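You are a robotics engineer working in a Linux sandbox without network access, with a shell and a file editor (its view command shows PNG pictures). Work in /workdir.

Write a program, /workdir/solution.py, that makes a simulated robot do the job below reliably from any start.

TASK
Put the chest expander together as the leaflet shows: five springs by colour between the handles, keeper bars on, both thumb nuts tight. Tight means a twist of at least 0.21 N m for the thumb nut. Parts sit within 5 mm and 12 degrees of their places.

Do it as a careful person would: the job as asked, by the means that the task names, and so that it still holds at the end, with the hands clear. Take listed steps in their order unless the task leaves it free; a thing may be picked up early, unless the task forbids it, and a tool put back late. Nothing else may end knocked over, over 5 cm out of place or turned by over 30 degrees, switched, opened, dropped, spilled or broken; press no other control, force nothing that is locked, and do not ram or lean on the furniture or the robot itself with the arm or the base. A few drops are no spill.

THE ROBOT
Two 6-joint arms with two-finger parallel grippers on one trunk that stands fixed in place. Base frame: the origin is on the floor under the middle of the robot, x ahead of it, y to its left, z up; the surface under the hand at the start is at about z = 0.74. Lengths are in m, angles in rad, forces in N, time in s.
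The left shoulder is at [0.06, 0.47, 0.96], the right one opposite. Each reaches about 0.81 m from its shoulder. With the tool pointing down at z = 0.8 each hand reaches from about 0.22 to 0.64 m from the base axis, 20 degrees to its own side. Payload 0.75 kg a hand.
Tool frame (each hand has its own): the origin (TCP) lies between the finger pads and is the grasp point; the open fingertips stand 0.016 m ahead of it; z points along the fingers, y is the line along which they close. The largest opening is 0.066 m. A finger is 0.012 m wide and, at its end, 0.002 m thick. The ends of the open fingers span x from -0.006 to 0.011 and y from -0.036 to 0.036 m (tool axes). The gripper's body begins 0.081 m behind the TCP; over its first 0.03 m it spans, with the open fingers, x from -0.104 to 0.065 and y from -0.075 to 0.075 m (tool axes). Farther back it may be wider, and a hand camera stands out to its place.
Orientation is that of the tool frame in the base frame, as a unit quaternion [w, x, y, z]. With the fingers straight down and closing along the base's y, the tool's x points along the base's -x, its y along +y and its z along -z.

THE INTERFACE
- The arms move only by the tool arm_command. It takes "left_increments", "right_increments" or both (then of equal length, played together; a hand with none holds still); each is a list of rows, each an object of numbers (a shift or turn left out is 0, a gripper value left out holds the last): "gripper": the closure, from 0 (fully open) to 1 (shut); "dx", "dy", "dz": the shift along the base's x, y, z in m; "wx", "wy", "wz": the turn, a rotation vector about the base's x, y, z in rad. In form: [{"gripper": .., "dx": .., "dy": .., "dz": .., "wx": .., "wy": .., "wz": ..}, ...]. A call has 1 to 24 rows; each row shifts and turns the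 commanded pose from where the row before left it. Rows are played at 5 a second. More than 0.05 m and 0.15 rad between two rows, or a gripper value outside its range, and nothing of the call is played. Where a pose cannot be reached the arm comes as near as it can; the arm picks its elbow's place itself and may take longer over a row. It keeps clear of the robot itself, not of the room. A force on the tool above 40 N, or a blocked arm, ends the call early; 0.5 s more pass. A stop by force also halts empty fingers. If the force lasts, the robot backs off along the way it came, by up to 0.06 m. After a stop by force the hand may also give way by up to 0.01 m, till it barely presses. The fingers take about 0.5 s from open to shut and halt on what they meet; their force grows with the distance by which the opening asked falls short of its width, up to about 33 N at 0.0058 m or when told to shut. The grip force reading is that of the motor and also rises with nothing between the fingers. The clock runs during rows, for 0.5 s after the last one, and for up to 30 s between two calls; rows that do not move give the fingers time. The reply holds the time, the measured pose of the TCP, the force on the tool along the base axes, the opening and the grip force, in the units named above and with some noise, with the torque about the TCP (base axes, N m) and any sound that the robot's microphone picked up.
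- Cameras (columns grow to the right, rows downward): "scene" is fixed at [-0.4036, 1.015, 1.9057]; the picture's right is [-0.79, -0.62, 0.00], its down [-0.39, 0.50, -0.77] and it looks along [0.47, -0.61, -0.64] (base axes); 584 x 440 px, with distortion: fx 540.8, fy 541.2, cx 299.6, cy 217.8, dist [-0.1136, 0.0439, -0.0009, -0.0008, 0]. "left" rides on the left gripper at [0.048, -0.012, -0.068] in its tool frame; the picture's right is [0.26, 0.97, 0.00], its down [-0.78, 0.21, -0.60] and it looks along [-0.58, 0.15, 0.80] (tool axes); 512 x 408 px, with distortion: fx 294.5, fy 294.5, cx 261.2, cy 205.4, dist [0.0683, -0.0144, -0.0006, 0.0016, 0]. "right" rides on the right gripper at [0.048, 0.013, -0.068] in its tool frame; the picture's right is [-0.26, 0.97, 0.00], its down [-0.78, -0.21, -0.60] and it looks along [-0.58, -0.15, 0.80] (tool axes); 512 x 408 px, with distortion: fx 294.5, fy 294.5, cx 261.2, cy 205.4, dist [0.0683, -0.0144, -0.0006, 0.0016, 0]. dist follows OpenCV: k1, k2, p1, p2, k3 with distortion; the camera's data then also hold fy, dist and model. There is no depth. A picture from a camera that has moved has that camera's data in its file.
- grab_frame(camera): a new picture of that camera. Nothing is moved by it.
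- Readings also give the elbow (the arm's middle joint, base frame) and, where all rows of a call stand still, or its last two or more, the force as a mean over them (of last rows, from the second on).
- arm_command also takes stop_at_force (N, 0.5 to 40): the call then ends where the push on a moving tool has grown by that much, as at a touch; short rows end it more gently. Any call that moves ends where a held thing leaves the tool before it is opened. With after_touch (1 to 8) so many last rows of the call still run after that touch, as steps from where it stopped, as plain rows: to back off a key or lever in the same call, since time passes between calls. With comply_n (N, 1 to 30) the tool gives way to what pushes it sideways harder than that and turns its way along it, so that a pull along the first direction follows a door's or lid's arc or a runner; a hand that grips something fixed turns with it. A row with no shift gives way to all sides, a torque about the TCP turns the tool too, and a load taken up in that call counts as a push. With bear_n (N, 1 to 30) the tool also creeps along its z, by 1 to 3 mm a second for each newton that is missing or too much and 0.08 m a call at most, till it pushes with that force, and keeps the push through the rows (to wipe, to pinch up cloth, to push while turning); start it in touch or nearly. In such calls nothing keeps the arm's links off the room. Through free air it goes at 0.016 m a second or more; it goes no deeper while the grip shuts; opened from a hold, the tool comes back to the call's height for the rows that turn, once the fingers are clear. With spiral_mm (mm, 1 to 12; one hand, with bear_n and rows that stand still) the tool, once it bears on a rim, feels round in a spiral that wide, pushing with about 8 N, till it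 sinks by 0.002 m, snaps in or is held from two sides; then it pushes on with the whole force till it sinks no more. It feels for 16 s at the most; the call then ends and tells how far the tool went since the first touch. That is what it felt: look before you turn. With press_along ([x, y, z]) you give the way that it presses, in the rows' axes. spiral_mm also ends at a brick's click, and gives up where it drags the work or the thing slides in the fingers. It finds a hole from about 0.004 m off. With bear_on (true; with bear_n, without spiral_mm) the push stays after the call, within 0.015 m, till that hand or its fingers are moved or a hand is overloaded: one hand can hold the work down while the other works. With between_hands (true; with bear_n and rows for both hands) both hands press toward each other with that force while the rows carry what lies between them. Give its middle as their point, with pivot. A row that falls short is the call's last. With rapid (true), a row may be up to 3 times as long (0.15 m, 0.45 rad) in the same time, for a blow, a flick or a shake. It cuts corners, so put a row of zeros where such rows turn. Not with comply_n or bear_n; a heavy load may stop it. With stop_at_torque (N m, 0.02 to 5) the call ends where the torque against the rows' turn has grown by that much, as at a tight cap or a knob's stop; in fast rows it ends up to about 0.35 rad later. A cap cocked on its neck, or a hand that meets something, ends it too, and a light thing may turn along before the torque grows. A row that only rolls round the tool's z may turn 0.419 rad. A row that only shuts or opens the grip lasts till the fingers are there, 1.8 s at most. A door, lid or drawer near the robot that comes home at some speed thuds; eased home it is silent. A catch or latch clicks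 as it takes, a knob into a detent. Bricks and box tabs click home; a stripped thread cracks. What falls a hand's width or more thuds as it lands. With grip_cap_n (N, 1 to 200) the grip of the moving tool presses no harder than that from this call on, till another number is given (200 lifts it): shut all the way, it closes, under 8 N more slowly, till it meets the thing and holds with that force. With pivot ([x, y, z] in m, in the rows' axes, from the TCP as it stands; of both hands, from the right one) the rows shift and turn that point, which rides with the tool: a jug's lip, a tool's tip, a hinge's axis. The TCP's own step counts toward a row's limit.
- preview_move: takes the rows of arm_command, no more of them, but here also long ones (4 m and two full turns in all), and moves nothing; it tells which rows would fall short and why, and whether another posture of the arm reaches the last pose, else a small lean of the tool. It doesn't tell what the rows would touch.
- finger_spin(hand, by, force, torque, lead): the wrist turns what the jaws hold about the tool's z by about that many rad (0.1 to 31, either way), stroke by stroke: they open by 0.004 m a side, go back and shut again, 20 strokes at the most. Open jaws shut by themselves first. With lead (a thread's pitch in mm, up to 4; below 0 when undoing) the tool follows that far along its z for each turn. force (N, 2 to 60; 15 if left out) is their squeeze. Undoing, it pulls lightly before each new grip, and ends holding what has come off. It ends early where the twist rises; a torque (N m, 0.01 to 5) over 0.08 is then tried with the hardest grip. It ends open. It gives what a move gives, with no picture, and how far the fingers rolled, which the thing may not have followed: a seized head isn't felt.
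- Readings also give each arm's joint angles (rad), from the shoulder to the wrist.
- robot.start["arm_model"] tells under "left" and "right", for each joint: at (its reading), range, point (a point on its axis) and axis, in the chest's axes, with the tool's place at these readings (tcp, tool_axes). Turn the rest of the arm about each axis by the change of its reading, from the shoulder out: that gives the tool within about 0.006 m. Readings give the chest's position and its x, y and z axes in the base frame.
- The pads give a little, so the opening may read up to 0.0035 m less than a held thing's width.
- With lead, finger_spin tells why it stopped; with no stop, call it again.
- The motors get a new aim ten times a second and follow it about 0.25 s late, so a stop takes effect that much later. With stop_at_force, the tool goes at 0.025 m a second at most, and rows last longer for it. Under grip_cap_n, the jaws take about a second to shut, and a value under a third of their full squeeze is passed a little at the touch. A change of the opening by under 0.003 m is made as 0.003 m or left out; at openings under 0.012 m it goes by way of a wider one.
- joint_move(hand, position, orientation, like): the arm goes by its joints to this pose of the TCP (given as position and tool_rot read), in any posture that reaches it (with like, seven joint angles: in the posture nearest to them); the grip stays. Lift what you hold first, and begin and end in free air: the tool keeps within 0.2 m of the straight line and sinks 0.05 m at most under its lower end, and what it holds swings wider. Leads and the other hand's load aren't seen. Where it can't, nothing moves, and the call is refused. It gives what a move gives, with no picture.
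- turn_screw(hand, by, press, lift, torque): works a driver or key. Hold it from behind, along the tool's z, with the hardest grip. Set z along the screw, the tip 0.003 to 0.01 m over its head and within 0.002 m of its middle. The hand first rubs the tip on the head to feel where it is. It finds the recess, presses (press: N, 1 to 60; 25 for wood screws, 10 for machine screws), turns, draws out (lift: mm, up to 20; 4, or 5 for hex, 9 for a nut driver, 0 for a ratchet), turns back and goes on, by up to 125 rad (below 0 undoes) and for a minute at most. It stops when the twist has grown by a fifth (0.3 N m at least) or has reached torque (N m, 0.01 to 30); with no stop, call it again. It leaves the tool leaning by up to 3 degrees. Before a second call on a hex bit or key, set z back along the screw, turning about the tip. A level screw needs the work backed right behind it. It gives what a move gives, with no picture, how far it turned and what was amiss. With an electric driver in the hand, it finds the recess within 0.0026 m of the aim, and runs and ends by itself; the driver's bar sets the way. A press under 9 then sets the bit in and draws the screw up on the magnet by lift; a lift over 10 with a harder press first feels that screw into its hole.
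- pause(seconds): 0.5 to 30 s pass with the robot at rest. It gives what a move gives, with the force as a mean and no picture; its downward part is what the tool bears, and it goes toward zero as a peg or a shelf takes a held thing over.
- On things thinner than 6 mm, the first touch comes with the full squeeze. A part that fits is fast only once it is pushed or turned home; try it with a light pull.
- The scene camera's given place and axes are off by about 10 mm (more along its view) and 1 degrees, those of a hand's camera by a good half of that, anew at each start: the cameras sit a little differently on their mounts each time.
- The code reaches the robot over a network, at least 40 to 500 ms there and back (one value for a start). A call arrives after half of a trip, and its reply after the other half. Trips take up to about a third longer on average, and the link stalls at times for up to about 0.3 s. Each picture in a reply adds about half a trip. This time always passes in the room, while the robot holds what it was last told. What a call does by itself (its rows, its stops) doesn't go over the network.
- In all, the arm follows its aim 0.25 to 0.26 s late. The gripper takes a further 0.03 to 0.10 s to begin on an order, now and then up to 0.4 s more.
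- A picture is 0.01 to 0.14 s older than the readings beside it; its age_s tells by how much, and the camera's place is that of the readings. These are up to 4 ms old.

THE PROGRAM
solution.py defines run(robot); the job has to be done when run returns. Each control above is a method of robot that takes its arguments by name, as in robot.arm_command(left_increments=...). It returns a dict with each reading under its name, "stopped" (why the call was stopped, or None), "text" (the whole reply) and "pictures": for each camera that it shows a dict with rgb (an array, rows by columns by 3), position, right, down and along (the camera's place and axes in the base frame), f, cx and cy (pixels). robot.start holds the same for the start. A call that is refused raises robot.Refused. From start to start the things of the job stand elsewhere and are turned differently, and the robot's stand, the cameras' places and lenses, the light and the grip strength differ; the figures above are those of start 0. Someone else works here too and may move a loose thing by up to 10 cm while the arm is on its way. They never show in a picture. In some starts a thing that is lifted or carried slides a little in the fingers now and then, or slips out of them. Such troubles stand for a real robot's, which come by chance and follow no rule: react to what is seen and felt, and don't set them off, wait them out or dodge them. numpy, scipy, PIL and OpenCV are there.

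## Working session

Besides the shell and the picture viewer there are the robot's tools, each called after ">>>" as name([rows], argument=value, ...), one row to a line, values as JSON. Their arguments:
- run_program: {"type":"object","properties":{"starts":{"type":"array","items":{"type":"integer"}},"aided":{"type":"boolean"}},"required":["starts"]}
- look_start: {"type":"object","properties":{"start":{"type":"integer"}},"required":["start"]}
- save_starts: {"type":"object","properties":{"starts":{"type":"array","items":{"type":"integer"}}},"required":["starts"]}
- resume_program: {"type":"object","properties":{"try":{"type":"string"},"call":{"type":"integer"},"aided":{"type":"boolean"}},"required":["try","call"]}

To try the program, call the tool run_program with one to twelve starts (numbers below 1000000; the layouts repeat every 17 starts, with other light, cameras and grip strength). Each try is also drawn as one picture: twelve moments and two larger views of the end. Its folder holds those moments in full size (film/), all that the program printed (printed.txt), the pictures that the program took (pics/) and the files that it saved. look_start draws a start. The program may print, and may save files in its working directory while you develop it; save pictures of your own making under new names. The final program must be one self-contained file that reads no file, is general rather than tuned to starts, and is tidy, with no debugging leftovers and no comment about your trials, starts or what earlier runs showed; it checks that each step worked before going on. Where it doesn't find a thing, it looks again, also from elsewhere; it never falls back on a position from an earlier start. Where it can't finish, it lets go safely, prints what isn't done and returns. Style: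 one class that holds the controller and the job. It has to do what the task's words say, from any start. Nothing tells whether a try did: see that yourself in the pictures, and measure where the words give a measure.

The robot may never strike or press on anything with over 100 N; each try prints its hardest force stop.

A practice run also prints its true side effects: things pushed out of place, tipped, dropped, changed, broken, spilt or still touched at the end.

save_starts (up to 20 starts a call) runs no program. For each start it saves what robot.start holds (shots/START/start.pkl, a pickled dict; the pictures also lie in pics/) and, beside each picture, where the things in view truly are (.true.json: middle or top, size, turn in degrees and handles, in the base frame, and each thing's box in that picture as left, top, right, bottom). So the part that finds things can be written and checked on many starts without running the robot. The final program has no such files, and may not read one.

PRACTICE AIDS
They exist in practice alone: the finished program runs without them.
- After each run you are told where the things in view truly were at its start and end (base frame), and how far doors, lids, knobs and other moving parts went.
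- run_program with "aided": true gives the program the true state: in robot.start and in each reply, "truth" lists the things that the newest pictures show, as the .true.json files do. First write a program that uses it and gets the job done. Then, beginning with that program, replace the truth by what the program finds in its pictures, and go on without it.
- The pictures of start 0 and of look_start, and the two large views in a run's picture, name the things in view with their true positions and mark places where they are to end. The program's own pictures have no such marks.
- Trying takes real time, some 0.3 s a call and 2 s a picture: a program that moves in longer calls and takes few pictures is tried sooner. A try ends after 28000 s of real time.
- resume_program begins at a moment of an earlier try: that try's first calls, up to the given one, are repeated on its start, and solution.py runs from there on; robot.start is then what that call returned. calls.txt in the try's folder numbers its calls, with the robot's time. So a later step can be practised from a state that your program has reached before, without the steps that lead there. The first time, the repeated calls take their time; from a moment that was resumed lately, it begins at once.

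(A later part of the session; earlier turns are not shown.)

```bash
cd /workdir; sed -n 701,1115p final_solution.py
```

```text
        return cv2.remap(image, *arm.grid, cv2.INTER_CUBIC, None, cv2.BORDER_REPLICATE)

    @staticmethod
    def develop(arm, image):
        (xs, ys), (rows, columns) = arm.grid, image.shape[:2]
        valid = (xs > 3) & (xs < columns - 4) & (ys > 2) & (ys < rows - 3)
        valid[[0, -1]], valid[:, [0, -1]] = False, False
        view = prepare(image * arm.gains, valid, arm.gains)
        view.arm, view.lens, view.fits, view.things = arm, arm.lens, {}, []
        return view

    def find_fingers(self, arm, images):
        """Learns how the camera sits on the hand. The dark fingers stand out in the brightest of several pictures."""
        arm.gains = white_balance(np.vstack(images))
        view = self.develop(arm, np.max(images, axis=0))
        fingers = SimpleNamespace(kind="fingers", model=finger_shape(arm.width), pose=np.eye(4), holder=arm, at=None)
        view.things = [(fingers.model, inverse(arm.mount))]
        fits = filter(None, [self.fit(view, fingers, 0.0) for _ in range(3)])
        fit = max(fits, key=lambda fit: fit.likeness, default=None)
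        if fit and fit.support > 1.04 - 0.035 * len(images):
            self.fuse(lambda: self.in_camera(arm, fingers), fit.pose, fit.info, fit.pull)
            arm.calibrated = True

    def masked(self, arm, image):
        """A developed picture without the camera's own fingers."""
        view, (rows, columns) = self.develop(arm, image), image.shape[:2]
        xs, ys = np.meshgrid(np.arange(1.5, columns, 4), np.arange(1.5, rows, 4))
        rays = np.c_[xs.ravel(), ys.ravel(), np.ones(xs.size)] @ np.linalg.inv(arm.lens).T
        hand = hand_shape(arm.width)
        hand.planes.pop()
        covered = hidden(hand, arm.mount[:3, 3], carry(arm.mount, rays), 8e-4).reshape(xs.shape)
        view.valid &= cv2.resize(covered.astype(np.float32), (columns, rows)) < 0.3
        return view

    def stage(self, view):
        """Lists everything that may hide a part, posed in the camera's frame."""
        other = self.other(view.arm)
        things = [(part.model, self.place(part)) for part in self.parts if part.pose is not None]
        back = inverse(self.camera(view.arm))
        view.things = [(model, back @ pose) for model, pose in things + [(hand_shape(other.width), self.tool(other))]]

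    def other(self, arm):
        return self.right if arm is self.left else self.left

    @staticmethod
    def in_sight(view, points, things):
        """Which points of the camera's frame are in the picture and not behind one of the things."""
        clear = (points[:, 2] > 0.02) & view.valid[pixels(view, points)]
        for model, pose in things:
            middle, radius = carry(pose, (model.low + model.high) / 2), np.linalg.norm(model.high - model.low) / 2
            nearest = points * np.clip(points @ middle / np.square(points).sum(1), 0, 1)[:, None]
            near = np.flatnonzero(clear & (np.linalg.norm(nearest - middle, axis=1) < radius + 0.005))
            if len(near):
                back = inverse(pose)
                clear[near] = ~hidden(model, back[:3, 3], carry(back, points[near]))
        return clear

    def fit(self, view, part, extra, narrow=None):
        """Looks for a part about where it is expected, with some extra doubt. None if too little of it is in sight."""
        model = part.model
        expected, rates = self.in_camera(view.arm, part)
        doubt = rates @ self.doubt @ rates.T + extra
        if narrow is not None:
            doubt = np.linalg.solve(np.eye(6) + doubt @ narrow, doubt)
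        others = [(m, p) for m, p in view.things if m is not model or np.abs(p - expected).max() > 1e-6]

        def visible(pose):
            chosen = outline(model, inverse(pose)[:3, 3])
            clear = self.in_sight(view, carry(pose, np.vstack([model.points[chosen], model.spots + (0, 0, 5e-4)])),
                                  others + [(model, pose)])
            chosen, spots = chosen[clear[:len(chosen)]], np.flatnonzero(clear[len(chosen):])
            return (chosen, spots) if image_edges(view, model, pose, chosen)[3].sum() > 50 else None

        samples = visible(expected)
        pose = samples and search(view, model, expected, doubt, *samples, self.random)
        for _ in range(2):
            samples = samples and visible(pose)
            if not samples:
                return None
            fit = refine(view, model, pose, expected, doubt, samples[0])
            pose = fit.pose
        spots = samples[1]
        cues = view.cues[(SENSES + model.tints[spots], *pixels(view, carry(pose, model.spots[spots])))]
        fit.tint = (cues.sum() + 1) / (len(cues) + 1)
        fit.share = len(samples[0]) / len(outline(model, inverse(pose)[:3, 3]))
        return fit

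    def unrest(self, part):
        """Four doubts for a part: it has stayed put, or has moved a little, somewhat or much."""
        if part.holder:
            return [self.slid(part, amount) for amount in (0, 0.5, 1.5, 5)]
        return [self.shaken(part, shift, 0 if part.kind in ("handle", "board") else rise)
                for shift, rise in ((0, 0), (0.0015, 0.0003), (0.004, 0.003), (0.015, 0.004))]

    def track(self, view, part, wanted):
        """Follows a known part into a picture. A wanted one is sought further off, too."""
        levels, best = self.unrest(part), None
        self.stage(view)
        for level in range(4 if wanted else 2):
            fit = self.fit(view, part, levels[level])
            if fit and fit.share > 0.6 and fit.support < 0.45:
                part.missing = True
            if fit and (fit.tint > 0.35 or not level) and not self.taken(view, part, fit) and (
                    not best or fit.support > best.support + 0.05):
                best = fit
            if best and best.support > (0.85 if wanted and not level else 0.78):
                break
            if level and not part.holder and (not fit or fit.share < 0.2):
                break
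        if not best or best.support < (0.63 if wanted else 0.72):
            return
        expected, rates = self.in_camera(view.arm, part)
        lead = best.info @ twist(inverse(expected) @ best.pose) + best.pull

        def weigh(level):
            """The evidence for a level of unrest, and by how many deviations the fit would then move the state."""
            doubt = rates @ self.doubt @ rates.T + levels[level]
            blend = np.eye(6) + best.info @ doubt
            pull = np.linalg.solve(blend, lead)
            evidence = (lead @ doubt @ pull - np.linalg.slogdet(blend)[1]) / 2 - 3 * level
            return evidence, level, np.sqrt(pull @ doubt @ pull)

        _, best.level, best.surprise = max(map(weigh, range(len(levels))))
        if best.surprise < 6 and (best.level < 2 or wanted and best.support > 0.72):
            self.doubt[part.at, part.at] += levels[best.level]
            self.accept(view, part, best)

    def accept(self, view, part, fit):
        self.fuse(lambda: self.in_camera(view.arm, part), fit.pose, fit.info, fit.pull)
        view.fits[id(part)], part.missing = fit, False

    def detect(self, view, part):
        """Seeks a part of unknown place all over the table in a picture."""
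        corner, pitch = np.array([0.15, view.arm.side * 0.28 - 0.5]), 0.0015
        height = TABLE + part.height
        image, valid = from_above(view, self.camera(view.arm), height + part.rim, corner, (440, 668), pitch)
        above = prepare(image, valid, view.arm.gains)
        places = corner + 2 * pitch * np.stack(np.meshgrid(np.arange(220), np.arange(334)), axis=2)
        usable = above.valid[::2, ::2] & (np.minimum(*[self.distance(arm, places) for arm in self.arms]) < 0.75)
        patterns = {"nut": self.attitudes[:1], "bar": self.bars[:1 if self.site is None else 2]}
        guesses = []
        for pattern in patterns.get(part.kind, [part.model]):
            scores, headings = match(blurred_cues(above, 2.5)[:, ::2, ::2], pattern, 2 * pitch)
            peaks = np.nonzero((scores == cv2.dilate(scores, np.ones((9, 9)))) & usable & (scores > 0.7))
            for cell in sorted(zip(*peaks), key=lambda cell: -scores[cell])[:6]:
                pose = flat(*places[cell], height, headings[cell])
                guesses += [(*guess, scores[cell]) for guess in self.ways_up(part, pattern, pose)]
        if self.stud_awaits(part):
            guesses.append((self.attitudes[0], raised(self.seat(part), 0.003), 3))
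        self.identify(view, part, guesses)

    def stud_awaits(self, part):
        """Whether this is a nut whose keeper bar is on."""
        return part in self.nuts and self.keepers[self.nuts.index(part)] not in self.parts

    def is_over_stud(self, part, pose):
        return self.stud_awaits(part) and np.linalg.norm((pose - self.seat(part))[:2, 3]) < 0.012

    def ways_up(self, part, pattern, pose):
        """The models and poses that a part at this place may have: once the work has begun, a nut may have tumbled."""
        if part not in self.nuts or self.site is None:
            return [(pattern, pose)]
        return [(model, pose @ flat(0, 0, 0, yaw)) for model in self.attitudes
                for yaw in np.arange(0, max(model.period, 0.1), np.pi / 4)]

    def identify(self, view, part, guesses):
        """Gives a part the best of some guesses (model, pose, head start), or no place if none fits the picture."""
        height, roll, pitch = {"board": (0.0003, 0.001, 0.001), "spring": (0.005, 0.4, 0.025),
                               "nut": (0.01, 0.025, 0.025)}.get(part.kind, (0.005, 0.025, 0.025))
        if self.site is not None and part.kind in ("bar", "spring", "handle"):       # it may lie across something
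            height, roll, pitch = 0.007, max(roll, 0.05), 0.02 if part.kind == "bar" else 0.05
        found, model, doubt = [], part.model, spread(0.2, 0.2, height, roll, pitch, 1.0)
        support, share = (0.82, 0.75) if part.kind == "bar" else (0.68, 0.5)        # a plain bar is easily mistaken
        view.fits.pop(id(part), None)
        for part.model, pose, lead in guesses:
            self.forget(part, pose, doubt)
            self.stage(view)
            sight = carry(inverse(pose), self.camera(view.arm)[:3, 3])
            narrow = spread(0, 0, 0, 0, 0, 1 / 0.06)
            narrow[:3, :3] = (np.eye(3) - np.outer(sight, sight) / (sight @ sight)) / 0.004 ** 2
            fit = self.fit(view, part, 0.0, narrow)
            if not (fit and fit.support > support and fit.tint > 0.45 and fit.share > share):
                continue
            over_stud = self.is_over_stud(part, self.camera(view.arm) @ fit.pose)
            if not self.taken(view, part, fit) and not (over_stud and part.model.angle):
                found.append((fit.likeness + lead + 0.03 * (part.model is model), part.model, pose, fit))
        _, part.model, pose, fit = max(found, key=lambda option: option[0], default=(0, model, None, None))
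        self.forget(part, pose, doubt)
        if fit:
            self.accept(view, part, fit)

    def taken(self, view, part, fit):
        """Whether another part of the same kind already lies where this one seems to be."""
        spot = carry(self.camera(view.arm), fit.pose[:3, 3])
        return not part.holder and any(
            np.linalg.norm(other.pose[:3, 3] - spot) < 0.012 for other in self.parts
            if other is not part and other.pose is not None and not other.holder and other.kind == part.kind)

    def study(self, view, wanted=()):
        """Follows the known parts that a picture shows well, then seeks the wanted ones of unknown place."""
        eye = self.camera(view.arm)[:3, 3]
        unknown = [part for part in wanted if part.pose is None]
        for part in self.parts:
            if part.pose is not None:
                distance = np.linalg.norm(self.place(part)[:3, 3] - eye)
                if part in wanted or (eye[2] > TABLE + 0.25 if part in self.boards else distance < 0.33):
                    self.track(view, part, part in wanted)
        for part in wanted:
            fit = view.fits.get(id(part))
            if part in unknown:
                self.detect(view, part)
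            elif part in self.nuts and fit and self.seems_tumbled(part, fit):
                guesses = self.ways_up(part, part.model, self.level(part.pose))
                self.identify(view, part, [(*guess, 0) for guess in guesses])
        return all(id(part) in view.fits for part in wanted[:1])

    def seems_tumbled(self, nut, fit):
        """Whether a near and slanting view shows a loose nut that is not clearly upright."""
        sight = inverse(fit.pose)[:3, 3]
        if self.site is None or nut.holder or not sight[2] / 0.98 < np.linalg.norm(sight) < 0.25:
            return False
        return (fit.likeness < 0.75 or nut.model.angle > 0) and not self.is_over_stud(nut, nut.pose)

    # ---------------------------------------------------------------------------------- moving

    def call(self, control, **arguments):
        reply = self.absorb(getattr(self.robot, control)(**arguments))
        for arm in self.arms if reply["stopped"] else ():
            arm.aim, arm.adrift = arm.joints + self.SAG, True
        return reply

    @staticmethod
    def reach(arm, goal, elbow=0.5):
        """The joint readings that put the tool truly at the goal, or None if the arm cannot take that pose well."""
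        swing = -bearing(goal[:3, 3] - arm.points[1])
        seed = np.array([arm.side * swing, 0, 1.2, 0, 1.4, arm.side * (swing + yaw_of(goal) + np.pi)])
        joints = solve(arm, frame(-arm.shift) @ goal, seed + arm.offsets)
        if joints is None:
            return None
        joints = joints - arm.offsets
        joints[5] = wrap(joints[5])
        in_range = (joints > arm.limits[:, 0] + 0.06).all() and (joints < arm.limits[:, 1] - 0.06).all()
        return joints if in_range and joints[2] > elbow and abs(joints[3]) < 1.5 and joints[4] > 0.25 else None

    def move(self, arm, goal, pace=1.0, touch=False):
        target = self.reach(arm, goal, elbow=0.3)
        if target is None:
            raise RuntimeError(f"the {arm.name} hand cannot reach {goal[:3, 3].round(2)}")
        self.drive(arm, target - arm.play * np.exp(-np.abs(target - arm.joints) / 0.03), pace, touch)

    def drive(self, arm, target, pace=1.0, touch=False):
        """Takes the tool along a straight line to these joint readings, aiming past each joint's friction."""
        start = arm.joints
        begin, end = chain(arm, start)[0], chain(arm, target)[0]
        span = max(np.linalg.norm(end[:3, 3] - begin[:3, 3]) / 0.04, np.abs(target - start).max() / 0.11)
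        count = int(np.ceil(1.5 * span / pace + 1e-6))
        rows, before, aim = [], start, chain(arm, arm.aim)[0]
        for share in 0.5 - 0.5 * np.cos(np.pi * np.arange(1, count + 1) / count):
            joints = start + share * (target - start)
            on_line = frame((begin + share * (end - begin))[:3, 3], chain(arm, joints)[0][:3, :3])
            straight = solve(arm, on_line, joints)
            joints = straight if straight is not None and straight[2] > 0.3 else joints
            sense = np.sign(joints - before) * (np.abs(joints - start) > 0.001)
            before, arm.aim = joints, joints + arm.bias + arm.band * sense
            rows += self.rows(aim, chain(arm, arm.aim)[0])
            aim = chain(arm, arm.aim)[0]
        for first in range(0, len(rows), 24):
            stopped = self.call("arm_command", **{arm.name + "_increments": rows[first:first + 24]})["stopped"]
            if stopped:
                raise RuntimeError(stopped)
        error, far = target - arm.joints, np.abs(target - start).max() > 0.1
        if np.abs(error).max() > 0.15:
            arm.aim, arm.adrift = arm.joints + self.SAG, True
            raise RuntimeError(f"the {arm.name} arm does not follow")
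        if not touch:
            arm.bias = arm.bias + error * (0.9 if far else 0.3)
            arm.band = np.clip(arm.band + error * sense * (0.03 if far else 0.15), 0.5 * self.BAND, 1.6 * self.BAND)

    @staticmethod
    def rows(begin, end):
        change = np.r_[end[:3, 3] - begin[:3, 3], twist(end @ inverse(begin))[3:]]
        count = int(max(np.linalg.norm(change[:3]) / 0.049, np.linalg.norm(change[3:]) / 0.148)) + 1
        return [dict(zip(("dx", "dy", "dz", "wx", "wy", "wz"), map(float, change / count))) for _ in range(count)]

    def miss(self, arm, goal, points=((0, 0, 0.012),)):
        """How far these points of the tool are from where the goal would put them."""
        return carry(self.tool(arm), points) - carry(goal, points)

    def nudge(self, arm, goal, points=((0, 0, 0.012),), touch=False, pace=1.0):
        """A small correction. A heavy joint takes part only if it gains more than its sticking costs."""
        tool, twists = self.tool(arm), self.tool_rates(arm)[:, arm.at_offsets]
        weights = np.array([1, 1, 0.5]) / np.sqrt(len(points))
        rates = np.vstack([(twists[:3] + np.cross(twists[3:].T, point).T) * weights[:, None]
                           for point in carry(tool, points)] + [0.04 * twists[3:]])
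        gap = np.r_[(-self.miss(arm, goal, points) * weights).ravel(), 0.04 * twist(goal @ inverse(tool))[3:]]
        options = []
        for heavy in itertools.product((0, 1), repeat=3):
            used = np.array(heavy + (1, 1, 1))
            change = np.linalg.lstsq(rates * used, gap, rcond=None)[0]
            cost = np.square(gap - rates @ change).sum() + np.square(rates * used * 0.0025).sum()
            options.append((cost, heavy, change))
        self.drive(arm, arm.joints + min(options)[2], pace, touch)

    def settle(self, arm, goal, within, points=((0, 0, 0.012),), height=0.0015, tries=10):
        """Corrects the pose until the points are close enough to their places, or the tool proves to be held up."""
        bias, held_up = arm.bias, 0
        for _ in range(tries):
            miss = self.miss(arm, goal, points)
            if np.linalg.norm(miss[:, :2], axis=1).max() < within and abs(miss[:, 2].mean()) < height:
                return True
            held_up = held_up + 1 if miss[:, 2].mean() > height else 0
            if held_up > 3:
                break
            self.nudge(arm, goal, points)
        arm.bias = bias
        return False

    def roll(self, arm, angle, rate=0.4, still=0, **options):
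        """Turns the wrist alone, clockwise as seen from above. Tells why it was stopped, if it was."""
        count = min(int(abs(angle) / rate) + 1, 24)
        row = dict(zip(("wx", "wy", "wz"), map(float, -arm.side * chain(arm, arm.aim)[1][3:, 5] * angle / count)))
        arm.aim = arm.aim - (0, 0, 0, 0, 0, arm.side * angle)
        rows = [row] * count + [{"dx": 0.0}] * still
        return self.call("arm_command", **{arm.name + "_increments": rows}, **options)["stopped"]

    @staticmethod
    def wound(arm):
        """How far the wrist stands anticlockwise of the middle of its range."""
        return arm.side * arm.joints[5]

    def relax(self, arm):
        """Takes back any push, so that the tool stays where it is when the fingers open."""
        self.drive(arm, arm.joints, touch=True)

    def grip(self, arm, width, **options):
        closure, arm.shut = float(np.clip(1 - width / self.OPEN, 0, 1)), width == 0
        self.call("arm_command", **{arm.name + "_increments": [{"gripper": closure}]}, **options)

    def look(self, arm, *wanted):
        """Takes a picture at rest and learns from it. Tells whether the first wanted part was made out."""
        self.view = self.masked(arm, self.picture(arm))
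        return self.study(self.view, wanted)

    def viewpoint(self, arm, spot, distance, yaw=np.pi, tilts=(0, 0.25, 0.5)):
        """A tool pose within reach from which the camera has the spot above the middle of its picture."""
        for tilt, swing in itertools.product(tilts, (0, 0.4, -0.4, 0.8, -0.8)):
            pose = downward((0, 0, 0), yaw + swing, tilt)
            pose = frame(spot - carry(pose @ arm.mount, distance * np.array([0, -0.28, 0.96]))) @ pose
            if self.reach(arm, pose) is not None:
                return pose
        return None

    def aloft(self, arm, pose):
        """The pose at a height that clears everything on the table, drawn in if the arm cannot reach so far.
        A spring goes higher, since it may swing down in the fingers."""
        pose = raised(pose, max(self.CLEAR + 0.05 * (arm.part in self.springs) - pose[2, 3], 0))
        inward = (arm.points[1] - pose[:3, 3]) * (1, 1, 0)
        options = (frame(share * inward) @ pose for share in (0, 0.02, 0.04, 0.08))
        return next((option for option in options if self.reach(arm, option, 0.35) is not None), pose)

    def travel(self, arm, goal, pace=1.0):
        """Goes to a pose, by way of a safe height unless it is near."""
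        here = self.tool(arm)
        if np.linalg.norm((goal - here)[:2, 3]) > 0.03 or np.linalg.norm(twist(inverse(here) @ goal)[3:]) > 0.3:
            self.make_room(arm, goal)
            self.rise(arm)
            above = self.aloft(arm, goal)
            if above[2, 3] > goal[2, 3] + 0.01:
                self.move(arm, above, pace)
        self.move(arm, goal, pace)

    def make_room(self, arm, goal):
        """Sends the other hand to its side if it is in the way."""
        other = self.other(arm)
        gaps = np.linspace(self.tool(arm)[:2, 3], goal[:2, 3], 9) - self.tool(other)[:2, 3]
        if np.linalg.norm(gaps, axis=1).min() < 0.235 or (arm.side * gaps[:, 1]).min() < 0.12:
            self.rest(other)

    def release(self, arm):
        """Opens the fingers round a nut on its stud or a handle on the table."""
        self.relax(arm)
        for handle in self.handles:
            if handle.holder is arm:
                self.hand_over(handle, None)
                self.shake([handle], 0.003)
                self.rests(handle, TABLE)
        self.grip(arm, 0.048, grip_cap_n=200)

    def rise(self, arm):
        if arm.shut and not arm.part:
            self.release(arm)
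        above = self.aloft(arm, self.tool(arm))
        if above[2, 3] > self.tool(arm)[2, 3] + 0.01:
            self.move(arm, above, pace=0.5)

    def rest(self, arm):
        """Takes a hand to its side. An arm whose aim is no longer well known is given a new one there."""
        self.rise(arm)
        self.move(arm, downward((0.36, arm.side * 0.45, 1.0), np.pi))
        if arm.adrift:
            pose = chain(arm, arm.joints + self.SAG)[0]
            arm.aim, arm.bias, arm.adrift = arm.joints + self.SAG, self.SAG, False
            self.call("joint_move", hand=arm.name, position=pose[:3, 3].tolist(),
                      orientation=np.roll(Rotation.from_matrix(pose[:3, :3]).as_quat(), 1).tolist(),
                      like=self.reply[arm.name + "_joint angles"])

    # ---------------------------------------------------------------------------- the overview

    def calibrate(self, arm):
        """Shows a camera its own fingers before several backgrounds."""
        images = []
        for swing, y in ((0, 0.35), (0.8, 0.35), (-0.8, 0.3), (0, 0.15), (0.8, 0.45), (-0.4, 0.5), (1.4, 0.25)):
            if not arm.calibrated:
                self.travel(arm, downward((0.36, arm.side * y, 1.05), np.pi + arm.side * swing))
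                images.append(self.picture(arm))
```

```bash
cd /workdir; python3 final.py go; md5sum solution.py final_solution.py; cp solution.py tmp/final_2250.py; tail -22 solution.py
```

```text
undefined set()
unknown attributes set() 2046 lines
c467c8b1e17f095740513973ac6590a2  solution.py
c467c8b1e17f095740513973ac6590a2  final_solution.py
        while self.undone and failures < 10 and max(self.tries.values(), default=0) < 16:
            failures = 0 if self.attempt(partial(self.next_step, failures)) else failures + 1
        if not self.attempt(self.empty_hands):
            self.attempt(self.empty_hands)
        for arm in self.arms:
            self.attempt(partial(self.rest, arm))
        names = [name for name, _, _ in self.undone]
        print("Not done: " + ", ".join(names) if names else "The chest expander is put together.")

    @staticmethod
    def attempt(action):
        """Tells whether the action went through."""
        try:
            action()
        except Exception as trouble:
            print("Trouble:", trouble)
            return False
        return True


def run(robot):
    Expander(robot).work()
```

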